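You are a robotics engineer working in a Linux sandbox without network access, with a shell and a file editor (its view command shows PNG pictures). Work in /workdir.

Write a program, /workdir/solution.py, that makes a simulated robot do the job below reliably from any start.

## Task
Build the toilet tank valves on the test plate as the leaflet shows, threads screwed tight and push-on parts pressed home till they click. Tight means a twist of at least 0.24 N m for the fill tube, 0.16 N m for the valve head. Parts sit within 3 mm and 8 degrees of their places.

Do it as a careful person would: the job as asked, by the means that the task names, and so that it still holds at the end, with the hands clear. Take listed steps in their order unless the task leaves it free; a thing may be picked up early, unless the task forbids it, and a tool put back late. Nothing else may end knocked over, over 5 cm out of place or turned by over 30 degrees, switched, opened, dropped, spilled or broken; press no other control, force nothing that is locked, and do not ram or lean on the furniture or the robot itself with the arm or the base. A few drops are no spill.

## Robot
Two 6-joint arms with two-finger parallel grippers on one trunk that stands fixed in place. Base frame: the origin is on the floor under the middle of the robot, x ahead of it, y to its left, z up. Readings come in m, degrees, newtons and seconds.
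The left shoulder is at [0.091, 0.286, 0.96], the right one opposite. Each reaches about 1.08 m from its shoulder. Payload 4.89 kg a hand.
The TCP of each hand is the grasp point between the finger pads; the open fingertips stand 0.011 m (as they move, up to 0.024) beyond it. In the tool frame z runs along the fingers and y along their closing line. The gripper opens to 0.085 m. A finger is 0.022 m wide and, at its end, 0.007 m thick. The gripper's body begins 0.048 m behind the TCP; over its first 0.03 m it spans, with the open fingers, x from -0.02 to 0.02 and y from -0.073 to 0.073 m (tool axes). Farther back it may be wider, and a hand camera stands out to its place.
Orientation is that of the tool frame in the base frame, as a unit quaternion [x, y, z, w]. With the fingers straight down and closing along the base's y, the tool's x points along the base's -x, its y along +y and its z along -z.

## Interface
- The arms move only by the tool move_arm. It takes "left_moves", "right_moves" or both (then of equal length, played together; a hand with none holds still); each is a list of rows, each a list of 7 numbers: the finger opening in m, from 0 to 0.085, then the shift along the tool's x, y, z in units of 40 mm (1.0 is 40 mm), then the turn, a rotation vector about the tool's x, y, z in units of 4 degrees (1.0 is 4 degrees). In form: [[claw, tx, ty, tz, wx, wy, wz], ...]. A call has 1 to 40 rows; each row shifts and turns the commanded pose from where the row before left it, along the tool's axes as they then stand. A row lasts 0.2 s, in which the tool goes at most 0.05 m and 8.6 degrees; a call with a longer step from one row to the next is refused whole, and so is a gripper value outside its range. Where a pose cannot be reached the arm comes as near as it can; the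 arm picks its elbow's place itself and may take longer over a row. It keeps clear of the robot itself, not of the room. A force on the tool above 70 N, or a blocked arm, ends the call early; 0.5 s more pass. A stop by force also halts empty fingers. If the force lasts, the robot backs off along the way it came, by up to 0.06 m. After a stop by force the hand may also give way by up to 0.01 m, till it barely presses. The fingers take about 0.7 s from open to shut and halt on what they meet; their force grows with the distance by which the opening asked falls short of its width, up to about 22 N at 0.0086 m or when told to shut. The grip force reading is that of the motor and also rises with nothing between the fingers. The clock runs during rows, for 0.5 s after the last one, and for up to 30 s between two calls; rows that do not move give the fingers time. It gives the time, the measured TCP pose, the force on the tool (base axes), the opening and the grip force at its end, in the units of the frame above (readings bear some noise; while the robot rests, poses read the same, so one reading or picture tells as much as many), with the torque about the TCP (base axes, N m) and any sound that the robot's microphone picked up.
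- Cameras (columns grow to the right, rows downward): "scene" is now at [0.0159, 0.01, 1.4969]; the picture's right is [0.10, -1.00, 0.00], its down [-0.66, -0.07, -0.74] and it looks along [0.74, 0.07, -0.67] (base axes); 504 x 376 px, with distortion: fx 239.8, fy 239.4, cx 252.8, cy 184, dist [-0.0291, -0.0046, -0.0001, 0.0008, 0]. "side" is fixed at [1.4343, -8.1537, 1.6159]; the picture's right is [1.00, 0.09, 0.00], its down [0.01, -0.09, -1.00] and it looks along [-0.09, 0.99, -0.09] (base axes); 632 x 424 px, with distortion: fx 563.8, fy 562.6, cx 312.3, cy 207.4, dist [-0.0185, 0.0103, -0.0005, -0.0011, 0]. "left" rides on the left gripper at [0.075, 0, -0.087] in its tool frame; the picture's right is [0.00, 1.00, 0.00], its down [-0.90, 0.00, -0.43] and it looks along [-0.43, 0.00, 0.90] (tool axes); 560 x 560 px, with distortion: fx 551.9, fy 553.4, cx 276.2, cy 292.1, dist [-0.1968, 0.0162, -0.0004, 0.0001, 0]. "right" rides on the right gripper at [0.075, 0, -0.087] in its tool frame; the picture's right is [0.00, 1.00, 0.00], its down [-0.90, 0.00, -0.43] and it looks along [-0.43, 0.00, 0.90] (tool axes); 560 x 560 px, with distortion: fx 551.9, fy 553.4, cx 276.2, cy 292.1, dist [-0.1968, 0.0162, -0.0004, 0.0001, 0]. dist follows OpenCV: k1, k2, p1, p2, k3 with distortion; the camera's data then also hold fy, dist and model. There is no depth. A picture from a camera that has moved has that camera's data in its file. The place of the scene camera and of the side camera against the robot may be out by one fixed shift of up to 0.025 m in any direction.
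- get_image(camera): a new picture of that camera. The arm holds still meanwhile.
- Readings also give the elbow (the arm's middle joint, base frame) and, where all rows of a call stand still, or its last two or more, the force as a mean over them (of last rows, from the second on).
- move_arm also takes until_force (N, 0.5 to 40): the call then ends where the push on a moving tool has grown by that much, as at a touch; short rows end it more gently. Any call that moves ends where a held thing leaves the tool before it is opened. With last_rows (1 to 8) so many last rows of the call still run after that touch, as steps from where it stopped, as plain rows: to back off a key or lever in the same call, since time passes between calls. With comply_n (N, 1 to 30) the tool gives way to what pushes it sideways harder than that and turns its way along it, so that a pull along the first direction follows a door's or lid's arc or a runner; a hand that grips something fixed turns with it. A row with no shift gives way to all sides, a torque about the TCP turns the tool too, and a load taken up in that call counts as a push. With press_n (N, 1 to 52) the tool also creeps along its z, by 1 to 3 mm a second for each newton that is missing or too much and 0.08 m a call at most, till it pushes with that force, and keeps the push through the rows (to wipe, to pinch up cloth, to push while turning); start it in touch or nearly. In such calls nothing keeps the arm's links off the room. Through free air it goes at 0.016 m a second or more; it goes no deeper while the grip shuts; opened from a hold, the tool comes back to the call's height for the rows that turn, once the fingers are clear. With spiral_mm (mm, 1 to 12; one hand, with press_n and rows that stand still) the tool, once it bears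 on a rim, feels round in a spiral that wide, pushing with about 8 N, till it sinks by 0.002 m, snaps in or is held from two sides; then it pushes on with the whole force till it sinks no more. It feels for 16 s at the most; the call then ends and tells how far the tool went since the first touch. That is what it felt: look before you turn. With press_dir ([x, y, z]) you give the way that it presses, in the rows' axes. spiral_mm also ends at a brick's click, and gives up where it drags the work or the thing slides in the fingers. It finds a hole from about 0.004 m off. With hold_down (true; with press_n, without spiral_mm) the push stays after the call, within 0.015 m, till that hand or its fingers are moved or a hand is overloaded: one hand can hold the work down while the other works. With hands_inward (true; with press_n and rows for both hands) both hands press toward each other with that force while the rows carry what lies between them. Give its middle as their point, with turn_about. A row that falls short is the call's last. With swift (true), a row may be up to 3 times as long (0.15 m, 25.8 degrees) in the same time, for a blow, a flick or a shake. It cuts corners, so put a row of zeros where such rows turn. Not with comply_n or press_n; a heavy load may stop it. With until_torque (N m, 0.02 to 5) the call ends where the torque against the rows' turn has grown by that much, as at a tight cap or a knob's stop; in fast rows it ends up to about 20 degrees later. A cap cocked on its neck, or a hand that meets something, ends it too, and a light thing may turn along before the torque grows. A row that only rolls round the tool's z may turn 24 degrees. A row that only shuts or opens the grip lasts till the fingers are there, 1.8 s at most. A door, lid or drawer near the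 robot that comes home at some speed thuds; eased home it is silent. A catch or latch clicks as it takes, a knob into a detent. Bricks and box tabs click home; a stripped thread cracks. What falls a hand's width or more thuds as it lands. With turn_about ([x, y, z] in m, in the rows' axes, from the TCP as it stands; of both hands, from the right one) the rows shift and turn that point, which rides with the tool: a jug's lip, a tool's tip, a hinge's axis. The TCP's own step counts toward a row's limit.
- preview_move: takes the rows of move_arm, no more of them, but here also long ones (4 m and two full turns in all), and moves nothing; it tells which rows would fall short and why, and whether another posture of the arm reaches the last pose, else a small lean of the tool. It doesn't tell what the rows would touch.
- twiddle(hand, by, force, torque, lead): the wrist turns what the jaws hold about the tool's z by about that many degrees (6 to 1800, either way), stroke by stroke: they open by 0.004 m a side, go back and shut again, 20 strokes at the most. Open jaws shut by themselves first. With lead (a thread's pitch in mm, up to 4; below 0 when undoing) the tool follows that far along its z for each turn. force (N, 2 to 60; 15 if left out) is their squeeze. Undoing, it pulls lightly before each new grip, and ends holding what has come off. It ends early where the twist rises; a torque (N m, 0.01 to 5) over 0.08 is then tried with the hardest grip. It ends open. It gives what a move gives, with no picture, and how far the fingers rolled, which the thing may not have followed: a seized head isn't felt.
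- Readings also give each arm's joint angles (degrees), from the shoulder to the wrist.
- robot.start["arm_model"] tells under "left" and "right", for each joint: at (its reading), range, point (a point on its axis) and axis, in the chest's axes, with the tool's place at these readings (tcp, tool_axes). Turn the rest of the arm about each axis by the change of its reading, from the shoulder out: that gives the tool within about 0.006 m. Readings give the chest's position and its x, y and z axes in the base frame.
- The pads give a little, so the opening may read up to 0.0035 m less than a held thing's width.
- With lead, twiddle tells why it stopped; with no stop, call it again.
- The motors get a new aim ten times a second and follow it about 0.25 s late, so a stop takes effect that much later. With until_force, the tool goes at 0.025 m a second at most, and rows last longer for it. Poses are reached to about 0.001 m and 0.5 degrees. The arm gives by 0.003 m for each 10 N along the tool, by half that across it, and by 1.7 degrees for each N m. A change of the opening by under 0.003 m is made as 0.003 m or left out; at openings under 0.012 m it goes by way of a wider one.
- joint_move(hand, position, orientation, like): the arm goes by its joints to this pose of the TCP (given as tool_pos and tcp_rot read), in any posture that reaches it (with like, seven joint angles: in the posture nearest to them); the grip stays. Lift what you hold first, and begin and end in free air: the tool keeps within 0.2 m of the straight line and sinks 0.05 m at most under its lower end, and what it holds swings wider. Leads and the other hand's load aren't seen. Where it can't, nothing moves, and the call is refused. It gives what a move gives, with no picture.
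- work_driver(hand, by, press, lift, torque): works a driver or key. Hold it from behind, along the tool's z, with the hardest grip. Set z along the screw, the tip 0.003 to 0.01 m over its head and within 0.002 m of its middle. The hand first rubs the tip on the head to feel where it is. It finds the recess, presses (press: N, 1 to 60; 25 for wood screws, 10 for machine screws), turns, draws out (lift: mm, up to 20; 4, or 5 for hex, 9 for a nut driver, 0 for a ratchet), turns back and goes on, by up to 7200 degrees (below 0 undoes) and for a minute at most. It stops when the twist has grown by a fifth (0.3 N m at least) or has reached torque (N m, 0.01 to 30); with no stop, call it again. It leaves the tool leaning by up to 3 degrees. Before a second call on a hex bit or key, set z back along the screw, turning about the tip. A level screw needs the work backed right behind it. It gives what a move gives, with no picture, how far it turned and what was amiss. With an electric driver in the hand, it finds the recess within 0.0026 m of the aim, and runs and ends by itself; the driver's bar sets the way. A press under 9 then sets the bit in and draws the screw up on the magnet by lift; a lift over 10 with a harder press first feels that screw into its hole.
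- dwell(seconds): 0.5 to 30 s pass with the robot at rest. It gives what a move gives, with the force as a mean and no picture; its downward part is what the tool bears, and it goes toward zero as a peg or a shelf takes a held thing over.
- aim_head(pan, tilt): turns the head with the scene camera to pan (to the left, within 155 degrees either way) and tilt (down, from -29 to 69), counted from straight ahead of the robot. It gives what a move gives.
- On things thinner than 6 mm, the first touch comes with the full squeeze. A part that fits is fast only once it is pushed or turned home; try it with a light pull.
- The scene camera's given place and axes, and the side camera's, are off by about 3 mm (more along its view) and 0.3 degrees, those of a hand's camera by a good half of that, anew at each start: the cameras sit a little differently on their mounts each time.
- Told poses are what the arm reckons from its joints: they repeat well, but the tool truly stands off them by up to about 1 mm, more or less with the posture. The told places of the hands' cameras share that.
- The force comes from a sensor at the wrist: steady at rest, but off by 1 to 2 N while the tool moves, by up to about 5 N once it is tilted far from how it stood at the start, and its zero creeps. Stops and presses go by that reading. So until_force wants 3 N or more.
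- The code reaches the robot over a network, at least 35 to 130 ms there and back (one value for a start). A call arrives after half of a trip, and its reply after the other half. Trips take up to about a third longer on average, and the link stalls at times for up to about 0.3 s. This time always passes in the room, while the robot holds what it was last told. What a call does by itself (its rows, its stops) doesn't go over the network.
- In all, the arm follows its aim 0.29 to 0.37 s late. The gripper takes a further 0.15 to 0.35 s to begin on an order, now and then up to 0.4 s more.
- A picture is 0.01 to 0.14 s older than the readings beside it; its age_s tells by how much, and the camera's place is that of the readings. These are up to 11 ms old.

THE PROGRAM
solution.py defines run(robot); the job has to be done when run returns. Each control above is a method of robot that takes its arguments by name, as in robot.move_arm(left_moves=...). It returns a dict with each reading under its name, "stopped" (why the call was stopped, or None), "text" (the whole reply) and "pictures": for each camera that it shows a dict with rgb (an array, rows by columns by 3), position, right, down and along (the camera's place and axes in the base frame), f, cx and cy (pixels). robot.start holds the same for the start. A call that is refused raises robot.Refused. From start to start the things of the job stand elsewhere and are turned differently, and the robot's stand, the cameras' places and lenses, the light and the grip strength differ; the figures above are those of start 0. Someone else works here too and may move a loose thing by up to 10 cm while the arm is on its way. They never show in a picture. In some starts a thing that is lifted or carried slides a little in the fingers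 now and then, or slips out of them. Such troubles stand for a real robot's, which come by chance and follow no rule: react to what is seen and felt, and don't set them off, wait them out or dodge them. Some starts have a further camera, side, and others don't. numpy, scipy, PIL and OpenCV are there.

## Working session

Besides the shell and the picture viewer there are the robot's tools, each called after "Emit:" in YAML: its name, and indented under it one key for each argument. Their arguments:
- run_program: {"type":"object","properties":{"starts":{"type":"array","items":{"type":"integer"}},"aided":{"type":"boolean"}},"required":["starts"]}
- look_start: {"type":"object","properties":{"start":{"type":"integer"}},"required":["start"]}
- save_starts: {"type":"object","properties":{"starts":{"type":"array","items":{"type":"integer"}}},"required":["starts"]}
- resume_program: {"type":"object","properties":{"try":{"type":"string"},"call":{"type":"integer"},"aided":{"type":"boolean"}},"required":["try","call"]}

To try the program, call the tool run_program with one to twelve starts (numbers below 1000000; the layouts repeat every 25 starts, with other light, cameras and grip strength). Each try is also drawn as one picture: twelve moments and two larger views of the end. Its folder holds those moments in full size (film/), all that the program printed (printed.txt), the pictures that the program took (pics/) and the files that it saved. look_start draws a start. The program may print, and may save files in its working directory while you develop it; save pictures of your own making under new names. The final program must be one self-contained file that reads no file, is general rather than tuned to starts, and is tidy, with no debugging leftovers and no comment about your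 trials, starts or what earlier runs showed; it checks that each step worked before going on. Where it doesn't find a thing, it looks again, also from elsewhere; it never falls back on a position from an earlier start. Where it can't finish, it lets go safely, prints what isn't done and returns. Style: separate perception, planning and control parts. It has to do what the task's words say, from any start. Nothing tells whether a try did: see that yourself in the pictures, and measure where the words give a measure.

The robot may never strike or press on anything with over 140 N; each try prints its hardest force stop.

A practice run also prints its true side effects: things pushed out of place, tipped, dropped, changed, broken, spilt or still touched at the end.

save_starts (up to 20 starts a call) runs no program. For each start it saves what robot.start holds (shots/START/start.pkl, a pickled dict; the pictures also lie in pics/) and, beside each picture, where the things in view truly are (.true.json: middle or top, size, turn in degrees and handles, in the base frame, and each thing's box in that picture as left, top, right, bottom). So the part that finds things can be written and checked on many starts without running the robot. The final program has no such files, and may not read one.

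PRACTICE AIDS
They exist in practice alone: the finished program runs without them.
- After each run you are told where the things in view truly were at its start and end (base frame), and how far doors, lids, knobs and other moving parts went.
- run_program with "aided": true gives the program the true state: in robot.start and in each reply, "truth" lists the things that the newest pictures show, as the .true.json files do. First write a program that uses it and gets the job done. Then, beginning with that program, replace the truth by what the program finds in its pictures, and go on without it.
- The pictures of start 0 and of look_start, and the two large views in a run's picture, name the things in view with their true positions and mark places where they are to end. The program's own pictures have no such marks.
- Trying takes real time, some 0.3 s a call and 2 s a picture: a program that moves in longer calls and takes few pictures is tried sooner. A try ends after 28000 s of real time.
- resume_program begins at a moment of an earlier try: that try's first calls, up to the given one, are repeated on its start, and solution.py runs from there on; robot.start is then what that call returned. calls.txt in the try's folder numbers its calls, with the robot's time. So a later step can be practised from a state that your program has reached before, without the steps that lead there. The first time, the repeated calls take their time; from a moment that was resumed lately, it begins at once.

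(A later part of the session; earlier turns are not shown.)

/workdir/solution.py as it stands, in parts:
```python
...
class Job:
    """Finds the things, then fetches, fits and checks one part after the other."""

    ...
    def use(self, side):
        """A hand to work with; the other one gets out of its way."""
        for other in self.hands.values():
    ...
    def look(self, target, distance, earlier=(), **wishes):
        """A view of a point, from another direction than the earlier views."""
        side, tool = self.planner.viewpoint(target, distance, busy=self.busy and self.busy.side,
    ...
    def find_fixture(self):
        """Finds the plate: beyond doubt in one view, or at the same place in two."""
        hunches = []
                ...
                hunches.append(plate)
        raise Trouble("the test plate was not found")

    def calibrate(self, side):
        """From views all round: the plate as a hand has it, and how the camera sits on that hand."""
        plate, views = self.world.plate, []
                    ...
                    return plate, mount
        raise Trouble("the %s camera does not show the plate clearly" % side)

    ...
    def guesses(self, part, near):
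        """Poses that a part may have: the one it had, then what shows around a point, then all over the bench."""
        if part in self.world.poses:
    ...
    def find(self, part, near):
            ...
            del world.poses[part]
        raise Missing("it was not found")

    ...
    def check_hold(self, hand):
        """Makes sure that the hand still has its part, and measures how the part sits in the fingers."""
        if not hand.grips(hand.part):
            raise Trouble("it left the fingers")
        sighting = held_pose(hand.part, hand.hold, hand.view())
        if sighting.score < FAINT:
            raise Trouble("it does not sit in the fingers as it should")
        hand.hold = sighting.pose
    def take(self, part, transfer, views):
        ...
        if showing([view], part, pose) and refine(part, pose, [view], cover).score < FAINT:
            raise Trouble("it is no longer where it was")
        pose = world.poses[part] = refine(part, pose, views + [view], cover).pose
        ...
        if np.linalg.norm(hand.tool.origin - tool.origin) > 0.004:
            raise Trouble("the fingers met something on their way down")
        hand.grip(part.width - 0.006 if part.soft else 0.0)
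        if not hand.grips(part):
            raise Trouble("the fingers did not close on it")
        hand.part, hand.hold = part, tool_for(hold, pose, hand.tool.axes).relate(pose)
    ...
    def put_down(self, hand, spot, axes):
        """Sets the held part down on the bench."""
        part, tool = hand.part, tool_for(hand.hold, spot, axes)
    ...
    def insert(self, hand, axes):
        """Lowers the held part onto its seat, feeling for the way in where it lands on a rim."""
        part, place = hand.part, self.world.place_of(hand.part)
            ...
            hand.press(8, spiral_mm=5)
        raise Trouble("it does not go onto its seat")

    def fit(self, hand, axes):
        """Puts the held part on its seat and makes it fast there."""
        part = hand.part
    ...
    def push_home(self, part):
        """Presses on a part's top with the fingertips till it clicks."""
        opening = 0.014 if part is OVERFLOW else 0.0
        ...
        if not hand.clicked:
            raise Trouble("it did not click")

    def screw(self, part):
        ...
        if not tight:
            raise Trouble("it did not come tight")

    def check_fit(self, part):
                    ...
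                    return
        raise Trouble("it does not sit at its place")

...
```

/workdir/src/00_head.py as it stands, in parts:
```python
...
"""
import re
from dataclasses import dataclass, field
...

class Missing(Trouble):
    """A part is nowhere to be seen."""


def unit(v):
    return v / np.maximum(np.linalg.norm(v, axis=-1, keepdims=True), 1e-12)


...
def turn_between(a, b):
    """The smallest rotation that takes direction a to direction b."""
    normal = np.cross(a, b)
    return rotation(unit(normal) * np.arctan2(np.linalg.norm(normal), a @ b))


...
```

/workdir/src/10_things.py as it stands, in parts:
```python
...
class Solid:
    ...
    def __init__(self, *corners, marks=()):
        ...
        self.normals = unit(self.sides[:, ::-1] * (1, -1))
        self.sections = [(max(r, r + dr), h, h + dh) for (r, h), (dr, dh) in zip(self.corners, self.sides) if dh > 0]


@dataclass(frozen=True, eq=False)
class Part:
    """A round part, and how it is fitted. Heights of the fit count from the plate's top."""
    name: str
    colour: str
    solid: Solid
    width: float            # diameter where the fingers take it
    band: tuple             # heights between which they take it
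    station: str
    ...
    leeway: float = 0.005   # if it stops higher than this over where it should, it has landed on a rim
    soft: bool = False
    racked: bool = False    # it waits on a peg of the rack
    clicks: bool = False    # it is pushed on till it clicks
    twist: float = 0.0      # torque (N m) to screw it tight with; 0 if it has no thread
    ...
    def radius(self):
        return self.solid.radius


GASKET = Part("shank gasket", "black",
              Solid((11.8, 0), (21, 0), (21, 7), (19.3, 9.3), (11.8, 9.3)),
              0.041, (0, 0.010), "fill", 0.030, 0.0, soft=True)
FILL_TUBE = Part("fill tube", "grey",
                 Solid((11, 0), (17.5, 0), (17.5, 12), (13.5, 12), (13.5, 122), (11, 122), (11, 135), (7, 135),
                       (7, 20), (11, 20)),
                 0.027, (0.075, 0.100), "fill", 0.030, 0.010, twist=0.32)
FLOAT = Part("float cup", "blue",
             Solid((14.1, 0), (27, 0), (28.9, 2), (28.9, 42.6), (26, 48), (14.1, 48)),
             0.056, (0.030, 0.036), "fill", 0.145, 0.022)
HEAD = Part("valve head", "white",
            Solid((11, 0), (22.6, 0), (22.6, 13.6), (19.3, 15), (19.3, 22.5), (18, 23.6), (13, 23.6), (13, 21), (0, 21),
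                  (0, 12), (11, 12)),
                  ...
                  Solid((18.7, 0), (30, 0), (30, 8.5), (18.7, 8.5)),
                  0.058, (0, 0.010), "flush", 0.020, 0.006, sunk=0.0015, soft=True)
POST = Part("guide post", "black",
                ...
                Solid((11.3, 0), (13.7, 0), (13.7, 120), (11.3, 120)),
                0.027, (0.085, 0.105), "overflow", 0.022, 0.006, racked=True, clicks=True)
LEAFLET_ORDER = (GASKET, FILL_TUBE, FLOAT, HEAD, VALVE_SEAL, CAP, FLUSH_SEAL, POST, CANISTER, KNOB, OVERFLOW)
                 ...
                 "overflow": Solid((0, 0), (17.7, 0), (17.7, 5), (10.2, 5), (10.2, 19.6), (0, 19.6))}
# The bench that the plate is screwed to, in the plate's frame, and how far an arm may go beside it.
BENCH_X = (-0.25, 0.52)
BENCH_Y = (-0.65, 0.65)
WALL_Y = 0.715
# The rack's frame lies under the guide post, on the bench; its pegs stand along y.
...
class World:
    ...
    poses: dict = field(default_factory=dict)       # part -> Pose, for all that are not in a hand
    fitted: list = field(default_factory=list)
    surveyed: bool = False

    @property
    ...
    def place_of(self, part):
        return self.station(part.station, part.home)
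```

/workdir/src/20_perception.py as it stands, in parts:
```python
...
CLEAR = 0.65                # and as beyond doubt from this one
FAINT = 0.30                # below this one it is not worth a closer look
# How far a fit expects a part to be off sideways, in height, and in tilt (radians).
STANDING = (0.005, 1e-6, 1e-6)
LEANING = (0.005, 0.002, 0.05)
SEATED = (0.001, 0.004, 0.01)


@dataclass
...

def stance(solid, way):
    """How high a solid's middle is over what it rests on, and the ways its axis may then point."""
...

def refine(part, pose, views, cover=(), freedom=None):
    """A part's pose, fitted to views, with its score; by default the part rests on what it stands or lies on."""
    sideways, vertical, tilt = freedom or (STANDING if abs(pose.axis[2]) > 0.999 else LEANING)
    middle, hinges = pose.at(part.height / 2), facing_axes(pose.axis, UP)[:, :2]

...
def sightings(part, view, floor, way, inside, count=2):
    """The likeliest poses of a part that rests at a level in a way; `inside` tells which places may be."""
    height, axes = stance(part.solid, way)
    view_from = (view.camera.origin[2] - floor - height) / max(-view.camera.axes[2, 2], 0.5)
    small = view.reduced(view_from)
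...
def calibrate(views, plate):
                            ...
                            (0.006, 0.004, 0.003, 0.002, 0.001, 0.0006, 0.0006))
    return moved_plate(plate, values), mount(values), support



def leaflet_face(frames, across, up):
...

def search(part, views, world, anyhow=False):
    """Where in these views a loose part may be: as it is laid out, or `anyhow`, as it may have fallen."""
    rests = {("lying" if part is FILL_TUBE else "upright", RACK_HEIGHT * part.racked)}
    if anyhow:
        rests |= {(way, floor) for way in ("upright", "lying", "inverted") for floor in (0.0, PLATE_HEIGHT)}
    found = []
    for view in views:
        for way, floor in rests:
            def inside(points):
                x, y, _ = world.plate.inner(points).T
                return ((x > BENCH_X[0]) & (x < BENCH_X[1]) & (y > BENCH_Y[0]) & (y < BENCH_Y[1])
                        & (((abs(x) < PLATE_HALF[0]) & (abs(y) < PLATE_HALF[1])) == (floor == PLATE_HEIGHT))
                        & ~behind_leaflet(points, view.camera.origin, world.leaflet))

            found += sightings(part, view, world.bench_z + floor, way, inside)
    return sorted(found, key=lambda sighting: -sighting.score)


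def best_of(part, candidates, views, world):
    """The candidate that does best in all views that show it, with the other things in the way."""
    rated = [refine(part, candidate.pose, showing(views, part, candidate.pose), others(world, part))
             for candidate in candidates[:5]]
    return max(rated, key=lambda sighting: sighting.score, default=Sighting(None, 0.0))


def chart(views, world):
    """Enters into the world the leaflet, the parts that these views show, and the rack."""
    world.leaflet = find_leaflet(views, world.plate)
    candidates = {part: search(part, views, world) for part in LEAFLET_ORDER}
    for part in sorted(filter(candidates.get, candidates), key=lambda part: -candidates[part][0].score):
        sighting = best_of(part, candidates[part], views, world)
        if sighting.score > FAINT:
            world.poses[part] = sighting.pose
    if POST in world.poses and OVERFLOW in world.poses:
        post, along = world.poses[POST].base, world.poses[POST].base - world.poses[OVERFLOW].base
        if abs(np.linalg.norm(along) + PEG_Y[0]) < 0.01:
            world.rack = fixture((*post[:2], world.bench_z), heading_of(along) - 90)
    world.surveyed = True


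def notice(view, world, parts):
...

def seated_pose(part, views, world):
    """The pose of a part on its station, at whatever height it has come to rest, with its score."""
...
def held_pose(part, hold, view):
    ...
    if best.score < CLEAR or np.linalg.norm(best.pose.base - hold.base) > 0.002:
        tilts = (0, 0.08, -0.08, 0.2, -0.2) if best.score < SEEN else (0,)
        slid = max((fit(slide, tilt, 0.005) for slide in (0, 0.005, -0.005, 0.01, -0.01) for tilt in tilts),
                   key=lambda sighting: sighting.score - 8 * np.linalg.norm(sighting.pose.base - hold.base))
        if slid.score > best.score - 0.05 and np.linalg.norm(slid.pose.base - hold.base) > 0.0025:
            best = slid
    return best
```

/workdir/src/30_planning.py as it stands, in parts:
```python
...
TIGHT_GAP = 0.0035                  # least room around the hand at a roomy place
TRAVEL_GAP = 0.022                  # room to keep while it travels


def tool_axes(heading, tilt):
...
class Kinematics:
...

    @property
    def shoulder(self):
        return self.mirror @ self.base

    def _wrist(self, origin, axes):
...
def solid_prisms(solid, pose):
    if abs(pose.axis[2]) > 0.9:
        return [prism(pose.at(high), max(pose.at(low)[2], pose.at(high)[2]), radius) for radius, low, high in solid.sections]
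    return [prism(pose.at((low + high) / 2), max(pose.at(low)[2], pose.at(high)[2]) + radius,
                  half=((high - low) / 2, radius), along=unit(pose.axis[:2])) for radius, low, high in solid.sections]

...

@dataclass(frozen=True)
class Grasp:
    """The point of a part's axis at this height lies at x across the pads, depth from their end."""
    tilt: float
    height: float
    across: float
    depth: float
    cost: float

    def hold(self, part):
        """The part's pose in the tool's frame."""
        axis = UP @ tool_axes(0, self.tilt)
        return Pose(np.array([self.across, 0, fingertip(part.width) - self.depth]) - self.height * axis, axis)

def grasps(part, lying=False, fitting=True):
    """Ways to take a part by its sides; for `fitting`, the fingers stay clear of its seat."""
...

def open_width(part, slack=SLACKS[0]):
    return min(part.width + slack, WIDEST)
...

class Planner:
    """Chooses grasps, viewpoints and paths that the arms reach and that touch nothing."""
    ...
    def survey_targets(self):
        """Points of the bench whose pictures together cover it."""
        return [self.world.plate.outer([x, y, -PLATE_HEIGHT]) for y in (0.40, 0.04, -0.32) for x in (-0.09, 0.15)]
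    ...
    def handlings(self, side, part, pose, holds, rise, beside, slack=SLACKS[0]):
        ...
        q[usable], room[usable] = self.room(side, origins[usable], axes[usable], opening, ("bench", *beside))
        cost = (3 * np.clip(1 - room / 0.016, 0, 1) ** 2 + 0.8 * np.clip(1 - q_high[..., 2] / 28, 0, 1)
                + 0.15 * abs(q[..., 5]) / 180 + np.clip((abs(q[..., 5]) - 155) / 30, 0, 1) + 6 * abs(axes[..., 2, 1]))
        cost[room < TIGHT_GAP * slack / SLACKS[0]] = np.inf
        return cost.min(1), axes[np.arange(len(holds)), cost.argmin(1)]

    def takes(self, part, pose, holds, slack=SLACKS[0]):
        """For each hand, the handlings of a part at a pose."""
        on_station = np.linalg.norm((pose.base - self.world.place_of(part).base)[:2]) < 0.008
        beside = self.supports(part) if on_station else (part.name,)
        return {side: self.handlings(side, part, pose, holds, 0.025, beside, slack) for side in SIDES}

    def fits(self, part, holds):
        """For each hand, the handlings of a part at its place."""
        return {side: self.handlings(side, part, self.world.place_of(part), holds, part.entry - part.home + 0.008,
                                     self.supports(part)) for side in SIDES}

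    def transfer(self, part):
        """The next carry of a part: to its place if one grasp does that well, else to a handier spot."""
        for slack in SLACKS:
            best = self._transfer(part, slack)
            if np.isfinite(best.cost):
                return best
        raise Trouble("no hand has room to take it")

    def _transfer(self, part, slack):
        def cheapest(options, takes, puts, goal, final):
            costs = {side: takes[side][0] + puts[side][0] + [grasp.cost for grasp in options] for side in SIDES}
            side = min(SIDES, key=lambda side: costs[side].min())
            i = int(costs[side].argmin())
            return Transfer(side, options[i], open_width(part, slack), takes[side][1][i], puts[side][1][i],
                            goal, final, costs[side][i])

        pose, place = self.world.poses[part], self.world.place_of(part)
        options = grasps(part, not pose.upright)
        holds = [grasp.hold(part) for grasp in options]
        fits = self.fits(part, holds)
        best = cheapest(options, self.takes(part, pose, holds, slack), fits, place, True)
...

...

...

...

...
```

```bash
cd /workdir && cp -r src tmp/src_v1 && python - <<'E'
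def edit(p,pairs):
    s=open(p).read()
    for a,b in pairs:
        if isinstance(a,tuple):
            i=s.index(a[0]); j=s.index(a[1],i) if a[1] else len(s); s=s[:i]+b+s[j:]
        else:
            assert s.count(a)==1,(p,a,s.count(a)); s=s.replace(a,b)
    open(p,'w').write(s)

edit('src/00_head.py',[
('''class Missing(Trouble):
    """A part is nowhere to be seen."""
''','''class Missing(Trouble):
    """A part is nowhere to be seen."""


class OutOfReach(Trouble):
    """No hand can get to where it would have to be."""
'''),
('''    normal = np.cross(a, b)
    return rotation(unit(normal) * np.arctan2(np.linalg.norm(normal), a @ b))
''','''    normal = np.cross(a, b + (1e-9, 2e-9, 3e-9))
    return rotation(unit(normal) * np.arctan2(np.linalg.norm(normal), a @ b))
'''),
('''    @property
    def upright(self):
        return self.axis[2] > 0.9
''','''    @property
    def way(self):
        return "upright" if self.axis[2] > 0.7 else "inverted" if self.axis[2] < -0.7 else "lying"
'''),
])

edit('src/10_things.py',[
('''        self.sections = [(max(r, r + dr), h, h + dh) for (r, h), (dr, dh) in zip(self.corners, self.sides) if dh > 0]
''','''        self.sections = [(max(r, r + dr), h, h + dh) for (r, h), (dr, dh) in zip(self.corners, self.sides) if dh > 0]

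    def stance(self, way, headings):
        """How high its middle is over what it rests on in a way, and its axis (lying, for each of the headings)."""
        if way != "lying":
            return self.height / 2, np.array([UP if way == "upright" else -UP])
        droops = np.radians(np.arange(-8, 8, 0.25))
        heights = ((self.corners - (0, self.height / 2)) @ [np.cos(droops), np.sin(droops)]).max(0)
        droop = droops[heights.argmin()]
        return heights.min(), level(headings) * np.cos(droop) - UP * np.sin(droop)
'''),
('''    soft: bool = False
''','''    soft: bool = False
    reversible: bool = False    # it is the same either way up
'''),
('''        return self.solid.radius


GASKET''','''        return self.solid.radius

    @property
    def slender(self):
        return self.height > 5 * self.radius

    def middle(self, pose):
        return pose.at(self.height / 2)

    def top(self, pose):
        """How high it reaches at a pose."""
        return max(pose.base[2], pose.at(self.height)[2]) + self.radius * np.hypot(*pose.axis[:2])


GASKET'''),
('''0.058, (0, 0.010), "flush", 0.020, 0.006, sunk=0.0015, soft=True)''','''0.058, (0, 0.010), "flush", 0.020, 0.006, sunk=0.0015, soft=True, reversible=True)'''),
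('''"overflow", 0.022, 0.006, racked=True, clicks=True)''','''"overflow", 0.022, 0.006, reversible=True, racked=True, clicks=True)'''),
('''# The bench that the plate is screwed to, in the plate's frame, and how far an arm may go beside it.
BENCH_X = (-0.25, 0.52)
''','''# The bench that the plate is screwed to, in the plate's frame, and how far an arm may go beside it.
BENCH_X = (-0.25, 0.52)
REACH_X = 0.36              # no hand gets farther back on the bench
'''),
('''    fitted: list = field(default_factory=list)
''','''    fitted: list = field(default_factory=list)
    fallen: set = field(default_factory=set)        # parts that may have come to rest any way up
'''),
('''        return self.station(part.station, part.home)
''','''        return self.station(part.station, part.home)

    def on_seat(self, part, pose):
        """Whether a part at a pose is over its station."""
        return pose.way == "upright" and np.linalg.norm((pose.base - self.place_of(part).base)[:2]) < 0.008
'''),
])

edit('src/20_perception.py',[
('''FAINT = 0.30                # below this one it is not worth a closer look
''','''FAINT = 0.30                # below this one it is not where it was thought to be
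HUNCH = 0.20                # and below this one a place is not worth a closer look
'''),
('''SEATED = (0.001, 0.004, 0.01)
''','''SEATED = (0.001, 0.004, 0.01)
ASKEW = (0.005, 0.008, 0.25)
'''),
(('def stance(solid, way):','def refine('),''),
('''    middle, hinges = pose.at(part.height / 2), facing_axes''','''    middle, hinges = part.middle(pose), facing_axes'''),
('''    height, axes = stance(part.solid, way)
''','''    height, axes = part.solid.stance(way, np.arange(0.0, 360, 4))
'''),
('''    return moved_plate(plate, values), mount(values), support


''','''    return moved_plate(plate, values), mount(values), support

'''),
(('def search(part','def seated_pose'),'''def search(part, views, world, anyhow=False):
    """Where in these views a loose part may be: as it is laid out, or `anyhow`, as it may have fallen."""
    rests = [("lying" if part is FILL_TUBE else "upright", RACK_HEIGHT * part.racked)]
    if anyhow:
        ways = ("upright", "lying") if part.reversible else ("upright", "lying", "inverted")
        rests += [(way, floor) for way in ways for floor in (0.0, PLATE_HEIGHT) if (way, floor) != rests[0]]
    found = []
    for view in views:
        for way, floor in rests:
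            def inside(points):
                x, y, _ = world.plate.inner(points).T
                return ((x > BENCH_X[0]) & (x < REACH_X) & (y > BENCH_Y[0]) & (y < BENCH_Y[1])
                        & (((abs(x) < PLATE_HALF[0]) & (abs(y) < PLATE_HALF[1])) == (floor == PLATE_HEIGHT))
                        & ~behind_leaflet(points, view.camera.origin, world.leaflet))

            found += sightings(part, view, world.bench_z + floor, way, inside)
    return sorted(found, key=lambda sighting: -sighting.score)


def ranked(part, poses, views, world, freedom=None):
    """Sightings near the first few poses, best first, from all views that show them with other things in the way."""
    rated = [refine(part, pose, showing(views, part, pose), others(world, part), freedom) for pose in poses[:5]]
    return sorted(rated, key=lambda sighting: -sighting.score) or [Sighting(None, 0.0)]


def poses_of(sightings):
    return [sighting.pose for sighting in sightings]


def chart(views, world):
    """Enters the leaflet and the parts that views show into the world; gives likely poses of the other parts."""
    world.leaflet = find_leaflet(views, world.plate)
    candidates, hunches = {part: search(part, views, world) for part in LEAFLET_ORDER}, {}
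    for part in sorted(candidates, key=lambda part: -max((seen.score for seen in candidates[part]), default=0)):
        found = ranked(part, poses_of(candidates[part]), views, world)
        if found[0].score > SEEN:
            world.poses[part] = found[0].pose
        else:
            hunches[part] = [sighting.pose for sighting in found if sighting.score > HUNCH]
    return hunches


def find_rack(world):
    """The rack's frame, from the two parts that stand on its pegs."""
    if POST in world.poses and OVERFLOW in world.poses:
        post, along = world.poses[POST].base, world.poses[POST].base - world.poses[OVERFLOW].base
        if abs(np.linalg.norm(along) + PEG_Y[0]) < 0.01:
            return fixture((*post[:2], world.bench_z), heading_of(along) - 90)
    return None


def locate(part, guess, views, world):
    """The best sighting of a loose part in close views: at a guessed pose, or wherever the last view shows it."""
    fallen = part in world.fallen
    best = ranked(part, [guess] + poses_of(search(part, views[-1:], world, fallen)), views, world)[0]
    if len(views) > 1 and (fallen or best.score < CLEAR):
        askew = ranked(part, [best.pose], views, world, ASKEW)[0]
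        if askew.score > best.score + 0.08:
            best = askew
    return best


def notice(view, world, parts):
    """Corrects the places of those parts that a view clearly shows somewhere else."""
    for part in parts:
        sighting = ranked(part, poses_of(search(part, [view], world)[:1]), [view], world)[0]
        if sighting.score > CLEAR and (part not in world.poses or np.linalg.norm(
                part.middle(world.poses[part]) - part.middle(sighting.pose)) > 0.008):
            world.poses[part] = sighting.pose


'''),
('''        tilts = (0, 0.08, -0.08, 0.2, -0.2) if best.score < SEEN else (0,)
        slid = max((fit(slide, tilt, 0.005) for slide in (0, 0.005, -0.005, 0.01, -0.01) for tilt in tilts),
                   key=lambda sighting: sighting.score - 8 * np.linalg.norm(sighting.pose.base - hold.base))
        if slid.score > best.score - 0.05 and np.linalg.norm(slid.pose.base - hold.base) > 0.0025:
            best = slid
    return best
''','''        tilts = (0, 0.08, -0.08, 0.16, -0.16) if best.score < SEEN else (0,)
        slid = max((fit(slide, tilt, 0.005) for slide in (0, 0.005, -0.005, 0.01, -0.01) for tilt in tilts),
                   key=lambda sighting: sighting.score - 8 * np.linalg.norm(sighting.pose.base - hold.base))
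        if slid.score > best.score - 0.05 and np.linalg.norm(slid.pose.base - hold.base) > 0.0025:
            best = slid
    if best.score < SEEN:
        swung = max((fit(0, tilt, 0.005) for tilt in np.arange(-1.2, 1.21, 0.08)), key=lambda sighting: sighting.score)
        if swung.score > SEEN + 0.1:
            best = swung
    return best
'''),
])

edit('src/30_planning.py',[
('''TRAVEL_GAP = 0.022                  # room to keep while it travels
''','''TRAVEL_GAP = 0.022                  # room to keep while it travels
CRUISE = 0.135                      # with the TCP this high over the bench, the fingers clear all loose parts
'''),
(('def grasps(part','def open_width'),'''def grasps(part, way, fitting=True):
    """Ways to take a part by its sides as it rests; for `fitting`, the fingers stay clear of its seat."""
    tall = part.band[0] > 0.02
    if way == "inverted":
        return [Grasp(grasp.tilt + 180, part.height - grasp.height, grasp.across, grasp.depth, 0.0)
                for grasp in grasps(part, "upright", False)]
    if tall and way == "upright":
        return [Grasp(tilt, height, 0.0, 0.012, abs(tilt) / 60 + 0.1 * (height != part.band[1]))
                for tilt in (0, 5, -5, *range(10, 61, 10), *range(-10, -61, -10), 45, -45) for height in part.band]
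    if tall:
        heights = part.band if fitting or not part.slender else np.arange(0.035, part.height - 0.012, 0.015)
        pads = ((0.0, 0.006, 0.0), (0.0, 0.003, 1.0), (0.005, 0.002, 1.2), (-0.005, 0.002, 1.2))
        return [Grasp(tilt, height, across, depth, cost + (abs(tilt) / 60 + 0.1 * (height != part.band[1]) if fitting
                                                           else 10 * abs(height - part.height / 2)))
                for tilt in range(-110, 111, 10) for height in heights for across, depth, cost in pads]
    found = [Grasp(tilt, np.mean(part.band), 0.0, 0.006, 0.0) for tilt in (-90, 90) if way == "lying" and not fitting]
    for tilt in (0, 4, -4, 8, -8, 13, -13, 20, -20, 27, -27, -35, -42, -50, -58):
        across = 0.006 * np.clip(tilt / 20, -1, 1)
        height = part.sunk * fitting + 0.0015 + (PAD_HALF - abs(across)) * np.sin(np.radians(abs(tilt)))
        if part.band[1] - height > 0.0034:
            found.append(Grasp(tilt, height, across, 0.0, abs(tilt) / 30))
    return found


'''),
(('@dataclass\nclass Transfer','class Planner'),'''@dataclass
class Transfer:
    """One carry: which hand takes the part how, with what opening and axes, and to which spot (None: its place)."""
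    side: str
    grasp: Grasp
    opening: float
    axes: np.ndarray
    spot: Pose
    cost: float


'''),
('''        cost = (3 * np.clip(1 - room / 0.016, 0, 1) ** 2 + 0.8 * np.clip(1 - q_high[..., 2] / 28, 0, 1)
                + 0.15 * abs(q[..., 5]) / 180 + np.clip((abs(q[..., 5]) - 155) / 30, 0, 1) + 6 * abs(axes[..., 2, 1]))
''','''        cost = (3 * np.clip(1 - room / 0.016, 0, 1) ** 2 + 0.8 * np.clip(1 - q_high[..., 2] / 28, 0, 1)
                + 0.15 * abs(q[..., 5]) / 180 + np.clip((abs(q[..., 5]) - 155) / 30, 0, 1) + 6 * abs(axes[..., 2, 1]))
'''),
(('    def takes(self','    def _climb('),'''    def takes(self, part, pose, holds, slack=SLACKS[0]):
        """For each hand, the handlings of a part at a pose."""
        beside = self.supports(part) if self.world.on_seat(part, pose) else (part.name,)
        return {side: self.handlings(side, part, pose, holds, 0.025, beside, slack) for side in SIDES}

    def fits(self, part, holds, slack=SLACKS[0]):
        """For each hand, the handlings of a part at its place."""
        return {side: self.handlings(side, part, self.world.place_of(part), holds, part.entry - part.home + 0.008,
                                     self.supports(part), slack) for side in SIDES}

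    def transfer(self, part):
        """The next carry of a part: to its place if one grasp does that well, else to a handier spot."""
        choices = []
        for slack in SLACKS:
            choices.append(self._transfer(part, slack))
            choices[-1].cost += 60 * (SLACKS[0] - slack)
            if choices[-1].cost < 4:
                break
        best = min(choices, key=lambda transfer: transfer.cost)
        if not np.isfinite(best.cost):
            raise OutOfReach("no hand has room to take it")
        return best

    def _transfer(self, part, slack):
        def holds(options):
            return [grasp.hold(part) for grasp in options]

        def cheapest(options, takes, puts, spot):
            costs = {side: takes[side][0] + puts[side][0] + [grasp.cost for grasp in options] for side in SIDES}
            side = min(SIDES, key=lambda side: costs[side].min())
            i = int(costs[side].argmin())
            return Transfer(side, options[i], open_width(part, slack), takes[side][1][i], spot, costs[side][i])

        @lru_cache(maxsize=None)
        def fitting(way):
            options = grasps(part, way)
            return options, self.fits(part, holds(options))

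        def direct(start, slack=SLACKS[0]):
            options, fits = fitting(start.way)
            return cheapest(options, self.takes(part, start, holds(options), slack), fits, None)

        pose = self.world.poses[part]
        best = direct(pose, slack)
        if best.cost < 2.5:
            return best
        loose = grasps(part, pose.way, fitting=False)
        takes = self.takes(part, pose, holds(loose), slack)
        ways = ["upright"] if pose.way == "upright" else ["lying"] if part.slender else ["upright", "lying"]
        for spot in chain.from_iterable(self.free_spots(part, way) for way in ways):
            handy = np.flatnonzero(np.isfinite(np.minimum(takes["left"][0], takes["right"][0])))
            if not len(handy):
                break
            options = [loose[i] for i in handy]
            relay = cheapest(options, {side: [rows[handy] for rows in takes[side]] for side in SIDES},
                             self.takes(part, spot, holds(options)), spot)
            relay.cost = 0.5 * relay.cost + 1.5
            if relay.cost < best.cost:
                relay.cost += direct(spot).cost
                best = min(best, relay, key=lambda transfer: transfer.cost)
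        return best

    def placing(self, side, part, hold, spot=None):
        """The tool's axes and the opening to let go with, for putting a held part at a spot or else at its place."""
        for slack in SLACKS:
            cost, axes = (self.takes(part, spot, [hold], slack) if spot else self.fits(part, [hold], slack))[side]
            if np.isfinite(cost[0]):
                return axes[0], open_width(part, slack)
        raise OutOfReach("the hand has no room to put it there")

    def spare_spot(self, side, part, hold):
        """A free spot where a part can be put down as it is held."""
        for way in ("lying", "upright") if part.slender else ("upright", "lying", "inverted"):
            for spot in self.free_spots(part, way):
                if np.isfinite(self.takes(part, spot, [hold])[side][0][0]):
                    return spot
        raise OutOfReach("there is no room to put it down")

    def free_spots(self, part, way):
        """Roomy places on the bench, in easy reach, where a part can rest in a way."""
        world = self.world
        x, y = np.meshgrid(np.arange(BENCH_X[0] + 0.07, 0.0, 0.02), np.arange(-0.40, 0.50, 0.02))
        spots = world.plate.outer(np.stack([x.ravel(), y.ravel(), np.full(x.size, -PLATE_HEIGHT)], -1))
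        far = np.sort([np.linalg.norm((spots - arm.shoulder)[:, :2], axis=1) for arm in self.arms.values()], 0)
        awkward = np.maximum(far[0] - 0.8, 0) + 0.3 * np.maximum(far[1] - 0.85, 0)
        table = prism_table(obstacles(world), ("bench", part.name))
        height, axes = part.solid.stance(way, np.arange(0.0, 360, 45))
        found = []
        for axis in axes:
            points = spots[:, None] + np.linspace(-0.5, 0.5, 5)[:, None] * part.height * axis * (1, 1, 0)
            room = np.minimum(gaps(points, part.radius, table), world.plate.inner(points)[..., 0].min(1) - BENCH_X[0])
            score = np.where(room > 0.02, np.minimum(room, 0.06) - 0.3 * awkward, -np.inf)
            for _ in range(2 if way == "lying" else 8):
                best = spots[score.argmax()]
                if np.isfinite(score.max()):
                    found.append(Pose(best + height * UP - part.height / 2 * axis, axis))
                score[np.linalg.norm(spots - best, axis=1) < (0.2 if way == "lying" else 0.07)] = -np.inf
        return found

'''),
(('    def path(self','    def viewpoints('),'''    def path(self, side, start, goal, opening, load=None):
        """Tool poses from start to goal: up and across by the joints, and the last stretch down.

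        A load is carried as low as there is room; an empty hand stays over all loose parts.
        """
        def room(tools):
            origins, axes = np.array([tool.origin for tool in tools]), np.array([tool.axes for tool in tools])
            return self.room(side, origins, axes, opening, load=load)[1]

        ends = room([start, goal])
        cruise = -np.inf if self.world is None else self.world.bench_z + CRUISE
        low = max(min(start.origin[2], goal.origin[2]), cruise if load is None else -np.inf)
        best, best_shortfall = None, np.inf
        for height in (low, *np.arange(low + 0.04, 1.30, 0.04)):
            up, down = self._climb(side, start, height), self._climb(side, goal, height)
            across = self._swing(side, up[-1], down[-1])
            shortfall = max(TRAVEL_GAP - room(across[1:] if ends[0] < -0.5 else across).min(),
                            *(5 * (min(TIGHT_GAP, end - 0.001) - room(leg).min())
                              for leg, end in zip((up, down), ends)))
            if shortfall < best_shortfall:
                best, best_shortfall = (up[1:] + across[1:], down[-2::-1]), shortfall
            if shortfall <= 0:
                break
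        if best_shortfall > TRAVEL_GAP - TIGHT_GAP:
            raise OutOfReach("no free way for the %s hand" % side)
        way, descent = best
        high = sum(tool.origin[2] > max(cruise, goal.origin[2] + 0.05) for tool in descent)
        return way + descent[:high], descent[high:]

'''),
('''            raise Trouble("no hand can look there")''','''            raise OutOfReach("no hand can look there")'''),
('''        raise Trouble("no hand reaches it from above")''','''        raise OutOfReach("no hand reaches it from above")'''),
('''        return [prism(pose.at(high), max(pose.at(low)[2], pose.at(high)[2]), radius) for radius, low, high in solid.sections]
''','''        return [prism(pose.at(high), max(pose.at(low)[2], pose.at(high)[2]), radius)
                for radius, low, high in solid.sections]
'''),
])

edit('src/40_control.py',[
(('    def travel(self','    def press('),'''    def travel(self, goal):
        """Goes to a tool pose by a free way, and feels its way down the last stretch."""
        load = None if self.part is None else part_spheres(self.part, self.hold)
        for _ in range(2):
            way, descent = self.planner.path(self.side, self.tool, goal, max(self.width, self.opening), load)
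            stopped = self.follow([(tool, 0.04) for tool in way], wait=1)
            if descent and not stopped:
                stopped = self.follow([(tool, 0.04) for tool in descent], until_force=8)
            if stopped:
                raise Trouble("the %s hand was stopped: %s" % (self.side, stopped))
            if np.linalg.norm(self.tool.origin - goal.origin) < 0.012:
                return
        raise Trouble("the %s hand fell short of where it was sent" % self.side)

    def rise(self, by, step=0.012, **options):
        return self.line(self.planner.arms[self.side].within_reach(self.tool.shifted(by * UP)), step, **options)

    def grip(self, opening):
        self.opening = opening
        self.follow([], wait=1)

    def release(self, opening):
        self.grip(opening)
        self.part = self.hold = None

'''),
])
E
cat > src/50_job.py <<'E'


# ======================================================================================
# The job
# ======================================================================================

ATTEMPTS = 10               # carries that one part may take
THREAD_PITCH = 2            # mm
THREAD_LENGTH = 0.006       # a part rests this much over its place before it is screwed down
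RUNNING_TWIST = 0.08        # N m; a part that runs true on its thread takes less


class Job:
    """Finds the things, then fetches, fits and checks one part after the other."""

    def __init__(self, robot):
        self.planner = Planner(robot.start)
        self.hands = {side: Hand(robot, side, self.planner) for side in SIDES}
        self.first_views = [hand.view(robot.start["pictures"][side]) for side, hand in self.hands.items()]
        self.busy = None
        self.world = None
        self.doubted = None     # the pose at which a part last failed to show from right above

    # ---- looking

    def use(self, side):
        """A hand to work with; the other one gets out of its way."""
        for other in self.hands.values():
            if other.side != side:
                self.park(other)
        self.busy = self.hands[side]
        return self.busy

    def park(self, hand):
        rest = self.planner.resting(hand.side)
        if np.linalg.norm(hand.tool.origin - rest.origin) > 0.015:
            hand.travel(rest)

    def look(self, target, distance, earlier=(), **wishes):
        """A view of a point, from another direction than the earlier views."""
        side, tool = self.planner.viewpoint(target, distance, busy=self.busy and self.busy.side,
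                                            unlike=[view.camera.axes[:, 2] for view in earlier], **wishes)
        hand = self.use(side)
        hand.opening = WIDEST
        hand.travel(tool)
        return hand.view()

    def looks(self, targets, distance, **wishes):
        """Views of those points that a hand can look at, one by one."""
        for target in targets:
            try:
                yield self.look(target, distance, **wishes)
            except OutOfReach:
                continue

    def find_fixture(self):
        """Finds the plate: beyond doubt in one view, or at the same place in two."""
        hunches = []
        for view in chain(self.first_views, self.looks(self.planner.search_targets(), 0.52)):
            plate, score = find_plate(view)
            if score > CLEAR or score > SEEN and any(
                    np.linalg.norm(plate.origin - other.origin) < 0.03 for other in hunches):
                self.world = self.planner.world = World(plate)
                return
            if score > FAINT:
                hunches.append(plate)
        raise Trouble("the test plate was not found")

    def calibrate(self, side):
        """From views all round: the plate as a hand has it, and how the camera sits on that hand."""
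        plate, views = self.world.plate, []
        while len(views) < 7:
            views.append(self.look(plate.origin, 0.27, views, sides=(side,), ignore=("plate", *STATION_Y)))
            if len(views) == 1:
                closer, score = find_plate(views[0])
                if score > SEEN and np.linalg.norm(closer.origin - plate.origin) < 0.05:
                    plate = closer
            if len(views) >= 4:
                plate, mount, score = calibrate(views, plate)
                if score > (CLEAR if len(views) < 7 else SEEN):
                    return plate, mount
        raise Trouble("the %s camera does not show the plate clearly" % side)

    def survey(self):
        """Finds the plate, brings both hands' cameras into agreement on it, and charts the bench."""
        self.find_fixture()
        world, left, right = self.world, self.hands["left"], self.hands["right"]
        world.plate, right.mount = self.calibrate("right")
        plate, left.mount = self.calibrate("left")
        left.offset = world.plate.origin - plate.origin
        for part, hunches in chart(list(self.looks(self.planner.survey_targets(), 0.46)), world).items():
            with suppress(Missing):
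                self.find(part, chain(hunches, self.guesses(part, world.plate.origin)))
        world.rack, world.surveyed = find_rack(world), True

    def guesses(self, part, near):
        """Poses that a part may have: the one it had, then what shows around a point, then all over the bench."""
        world = self.world
        if part in world.poses:
            yield world.poses[part]
        targets = [near] + sorted(self.planner.survey_targets(), key=lambda at: np.linalg.norm(at - near))
        for pitch, distance in ((15, 0.40), (40, 0.36)):
            for view in self.looks(targets, distance, pitch=pitch):
                found = ranked(part, poses_of(search(part, [view], world, anyhow=True)), [view], world)[:2]
                if showing([view], part, world.place_of(part)):
                    found.append(seated_pose(part, [view], world))
                for sighting in sorted(found, key=lambda sighting: -sighting.score):
                    if sighting.score > (FAINT if pitch < 40 else HUNCH):
                        if sighting.pose.way != ("lying" if part is FILL_TUBE else "upright"):
                            world.fallen.add(part)
                        yield sighting.pose

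    def confirm(self, part, pose):
        """The close views that show a loose part for sure at or near a pose; none if it is not there."""
        world, tried, views = self.world, [], []
        world.poses[part] = pose
        with suppress(OutOfReach):
            while len(views) < 3 and len(tried) - len(views) < 2:
                tried.append(self.look(part.middle(pose), 0.27, tried, ignore=(part.name,)))
                notice(tried[-1], world, [other for other in LEAFLET_ORDER
                                          if other not in (part, *world.fitted, *world.fallen)])
                sighting = locate(part, pose, views + tried[-1:], world)
                if sighting.score > FAINT:
                    views.append(tried[-1])
                    pose = world.poses[part] = sighting.pose
                    if sighting.score > (SEEN if len(views) > 1 else np.inf if part in world.fallen else CLEAR):
                        return views
        del world.poses[part]
        return []

    def find(self, part, guesses):
        """Follows up guesses until a part is seen for sure, and gives the close views of it."""
        for pose in guesses:
            views = self.confirm(part, pose)
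            if views:
                return views
        raise Missing("it was not found")

    # ---- handling

    def check_hold(self, hand):
        """Makes sure that the hand still has its part, and measures how the part sits in the fingers."""
        if not hand.grips(hand.part):
            raise Trouble("it left the fingers")
        sighting = held_pose(hand.part, hand.hold, hand.view())
        if sighting.score < FAINT:
            raise Trouble("it does not sit in the fingers as it should")
        hand.hold = sighting.pose

    def approach(self, hand, part, transfer, views):
        """Goes over a part and sees that it is still there; gives the tool pose to grasp it."""
        world, hold = self.world, transfer.grasp.hold(part)
        pose, cover = world.poses[part], others(world, part)

        def over(by):
            tool = tool_for(hold, pose, transfer.axes)
            return self.planner.arms[hand.side].within_reach(tool.shifted((part.top(pose) + by - tool.origin[2]) * UP))

        hand.opening = transfer.opening
        hand.travel(over(0.04))
        view = hand.view()
        if showing([view], part, pose) and (
                self.doubted is None or np.linalg.norm(self.doubted.base - pose.base) > 0.003):
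            sighting = refine(part, pose, [view], cover)
            if sighting.score < FAINT or np.linalg.norm(part.middle(sighting.pose) - part.middle(pose)) > 0.004:
                self.doubted = pose
                raise Trouble("it is no longer where it was")
            pose = world.poses[part] = refine(part, pose, views + [view], cover).pose
        hand.line(over(0.03))
        return tool_for(hold, pose, transfer.axes)

    def take(self, part, transfer, views):
        """Grasps a part and lifts it clear."""
        world, hand = self.world, self.use(transfer.side)
        tool = self.approach(hand, part, transfer, views)
        hand.follow([(tool.shifted(0.004 * UP), 0.005), (tool, 0.002)], until_force=6)
        if np.linalg.norm(hand.tool.origin - tool.origin) > 0.004:
            raise Trouble("the fingers met something on their way down")
        hand.grip(part.width - 0.006 if part.soft else 0.0)
        if not hand.grips(part):
            raise Trouble("the fingers did not close on it")
        pose, lift = world.poses[part], 0.03
        hold = hand.tool.relate(pose)
        hold.base[1] -= (hold.at(transfer.grasp.height))[1]
        if world.on_seat(part, pose):
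            lift = max(lift, world.station(part.station, part.entry + 0.01).base[2] - pose.base[2])
        if hand.rise(lift, 0.005, until_force=12) and hand.grips(part):
            raise Trouble("it does not come away")
        hand.part, hand.hold = part, hold
        del world.poses[part]
        self.check_hold(hand)
        return hand

    def put_down(self, hand, spot):
        """Sets the held part down on the bench."""
        part = hand.part
        axes, opening = self.planner.placing(hand.side, part, hand.hold, spot)
        hand.travel(tool_for(hand.hold, spot.raised(0.03), axes))
        with suppress(Trouble):
            self.check_hold(hand)
        tool = tool_for(hand.hold, spot, axes)
        hand.line(tool.shifted(0.025 * UP))
        hand.follow([(tool.shifted(0.004 * UP), 0.005), (tool.shifted(-0.010 * UP), 0.002)], until_force=4)
        if not hand.grips(part):
            raise Trouble("it left the fingers")
        hand.release(opening)
        self.world.poses[part] = spot
        hand.rise(0.06)

    def insert(self, hand, axes):
        """Lowers the held part onto its seat, feeling for the way in where it lands on a rim."""
        part, place = hand.part, self.world.place_of(hand.part)
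        entry, rest = part.entry - part.home, THREAD_LENGTH * bool(part.twist)

        def height():
            return hand.tool.carry(hand.hold).base[2] - place.base[2]

        hand.travel(tool_for(hand.hold, place.raised(entry + 0.010), axes))
        self.check_hold(hand)
        if angle_between(axes @ hand.hold.axis, UP) > 5:
            raise Trouble("it has turned in the fingers")
        hand.line(tool_for(hand.hold, place.raised(entry + 0.005), axes), 0.004)
        hand.clicked = False
        for feelings in range(4):
            if feelings:
                hand.press(8, spiral_mm=5)
            legs = [(height() - 0.010, 0.002), (rest + 0.004, 0.005), (rest - 0.008, 0.002)]
            hand.follow([(hand.tool.shifted((level - height()) * UP), step) for level, step in legs
                         if rest - 0.009 < level < height()], until_force=4)
            if not hand.grips(part):
                raise Trouble("it left the fingers")
            if hand.clicked or height() < rest + part.leeway + 0.005 * (feelings >= 2 and part.slender):
                return
        raise Trouble("it does not go onto its seat")

    def fit(self, hand):
        """Puts the held part on its seat and makes it fast there."""
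        part = hand.part
        axes, opening = self.planner.placing(hand.side, part, hand.hold)
        self.insert(hand, axes)
        for force in (15, 21):
            if part.clicks and not hand.clicked:
                hand.press(force)
        hand.release(opening)
        self.world.poses[part] = self.world.place_of(part).raised(THREAD_LENGTH * bool(part.twist))
        self.world.fallen.discard(part)
        hand.rise(0.05)
        if part.clicks and not hand.clicked:
            self.push_home(part)
        if part.twist:
            self.screw(part)

    def push_home(self, part):
        """Presses on a part's top with the fingertips till it clicks."""
        opening = 0.014 if part is OVERFLOW else 0.0
        side, tool = self.planner.from_above(self.world.place_of(part).at(part.height + 0.020), opening)
        hand = self.use(side)
        hand.opening = opening
        hand.travel(tool)
        hand.clicked = False
        hand.line(tool.shifted(-0.027 * UP), 0.002, until_force=4)
        for force in (22, 30, 38):
            if not hand.clicked:
                hand.press(force)
        hand.rise(0.04)
        if not hand.clicked:
            raise Trouble("it did not click")

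    def around(self, part):
        """Brings a hand's open fingers down around a part on its thread."""
        grip = part.band[1] - 0.005 if part.slender else part.band[0] + 0.002
        side, tool = self.planner.from_above(self.world.poses[part].at(grip), part.width)
        hand = self.use(side)
        hand.opening = open_width(part)
        hand.travel(tool)
        hand.line(tool)
        return hand

    def screw(self, part):
        """Runs a part down its thread lightly, then turns on till the twist has risen to its torque."""
        hand = self.around(part)
        if hand.twiddle(720, RUNNING_TWIST, THREAD_PITCH) < 540:
            raise Trouble("it does not run true on its thread")
        for _ in range(3):
            hand.twiddle(720, part.twist, THREAD_PITCH)
            if hand.tight:
                hand.rise(0.05)
                return
        raise Trouble("it did not come tight")

    def unscrew(self, part):
        """Takes a part off its thread, and leaves it standing there."""
        hand = self.around(part)
        hand.twiddle(-1440, 1.5 * part.twist, -THREAD_PITCH)
        hand.release(open_width(part))
        self.world.poses[part] = self.world.place_of(part).raised(THREAD_LENGTH)
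        hand.rise(0.05)

    def sits(self, part):
        """Looks whether a part sits at its place."""
        world, views, place = self.world, [], self.world.place_of(part)
        while len(views) < 3:
            views.append(self.look(part.middle(place), 0.25, views, pitch=40, ignore=self.planner.supports(part)))
            sighting = max((seated_pose(part, views[first:], world) for first in {0, len(views) - 1}),
                           key=lambda sighting: sighting.score)
            if sighting.score > (SEEN if len(views) < 3 else FAINT):
                world.poses[part] = sighting.pose
                if np.linalg.norm(sighting.pose.base - place.base) < 0.003:
                    return True
        return False

    def free_hand(self):
        """Lets the busy hand put down or let go of what it has, and back off."""
        hand, world = self.busy, self.world
        part = hand.part
        if part is not None and hand.grips(part):
            hand.rise(0.02)
            with suppress(Trouble):
                return self.put_down(hand, self.planner.spare_spot(hand.side, part, hand.hold))
            if hand.grips(part):
                hand.line(hand.tool.shifted((world.bench_z - hand.tool.origin[2]) * UP), 0.005, until_force=4)
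        if part is not None:
            world.fallen.add(part)
        hand.release(min(max(hand.opening, hand.width + 0.010 * (hand.opening < hand.width - 0.002)), WIDEST))
        hand.rise(0.06)

    def carry(self, part, near):
        """Finds a part and carries it once; tells whether that took it to its place."""
        world = self.world
        views = self.find(part, self.guesses(part, near))
        if part.twist and world.on_seat(part, world.poses[part]):
            self.unscrew(part)
            views = self.find(part, self.guesses(part, near))
        transfer = self.planner.transfer(part)
        hand = self.take(part, transfer, views)
        if transfer.spot:
            self.put_down(hand, transfer.spot)
            return False
        self.fit(hand)
        if not self.sits(part):
            raise Trouble("it does not sit at its place")
        return True

    def build(self):
        """Fits the parts in their order, with new attempts after trouble."""
        world, attempts, near = self.world, Counter(), None
        while len(world.fitted) < len(LEAFLET_ORDER):
            part = LEAFLET_ORDER[len(world.fitted)]
            attempts[part] += 1
            if attempts[part] > ATTEMPTS:
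                raise Trouble("the %s could not be fitted" % part.name)
            try:
                if self.carry(part, world.poses[part].base if part in world.poses else near):
                    world.fitted.append(part)
            except Missing:
                raise Trouble("the %s was not found" % part.name) from None
            except Trouble as trouble:
                print("%s: %s; trying again" % (part.name, trouble))
                near = self.busy.tool.origin * (1, 1, 0) + world.bench_z * UP
                self.free_hand()
                self.check_last()

    def check_last(self):
        """Takes the last fitted part off the list if it only rests on its seat and is no longer there."""
        world = self.world
        last = world.fitted[-1] if world.fitted else None
        if last is VALVE_SEAL and CAP in world.fallen and not self.sits(last):
            world.fallen.add(world.fitted.pop())

    def clear_hands(self):
        for hand in sorted(self.hands.values(), key=lambda hand: hand is not self.busy):
            with suppress(Trouble):
                self.park(hand)


def run(robot):
    job = Job(robot)
    try:
        job.survey()
        job.build()
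    except Trouble as trouble:
        done = job.world.fitted if job.world else ()
        print("Stopped: %s." % trouble)
        print("Not fitted: %s." % ", ".join(part.name for part in LEAFLET_ORDER if part not in done))
    job.clear_hands()
E
sed -i 's/^import re$/import re\nfrom collections import Counter\nfrom contextlib import suppress/' src/00_head.py; grep -n "twiddle" -A6 src/40_control.py; grep -rn "upright\b" src | grep -v '"upright"'
```

```text
92:    def twiddle(self, by, torque, lead):
93-        """Turns what is between the jaws; tells how far, and whether the twist rose to the torque."""
94:        stopped = self._call("twiddle", hand=self.side, by=by, force=20, torque=torque, lead=lead)
95-        self.opening = min(self.width, WIDEST)
96-        return abs(self.reading.get("fingers rolled", 0.0)), "rose to the torque" in (stopped or "")
97-
98-    def view(self, picture=None):
99-        picture = picture or self.robot.get_image(camera=self.side)["pictures"][self.side]
100-        return View(dict(picture, position=picture["position"] + self.offset), self.tool, self.width, self.mount)
src/30_planning.py:499:        """The hand and the most upright tool pose that bring the fingertips to a point."""
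```

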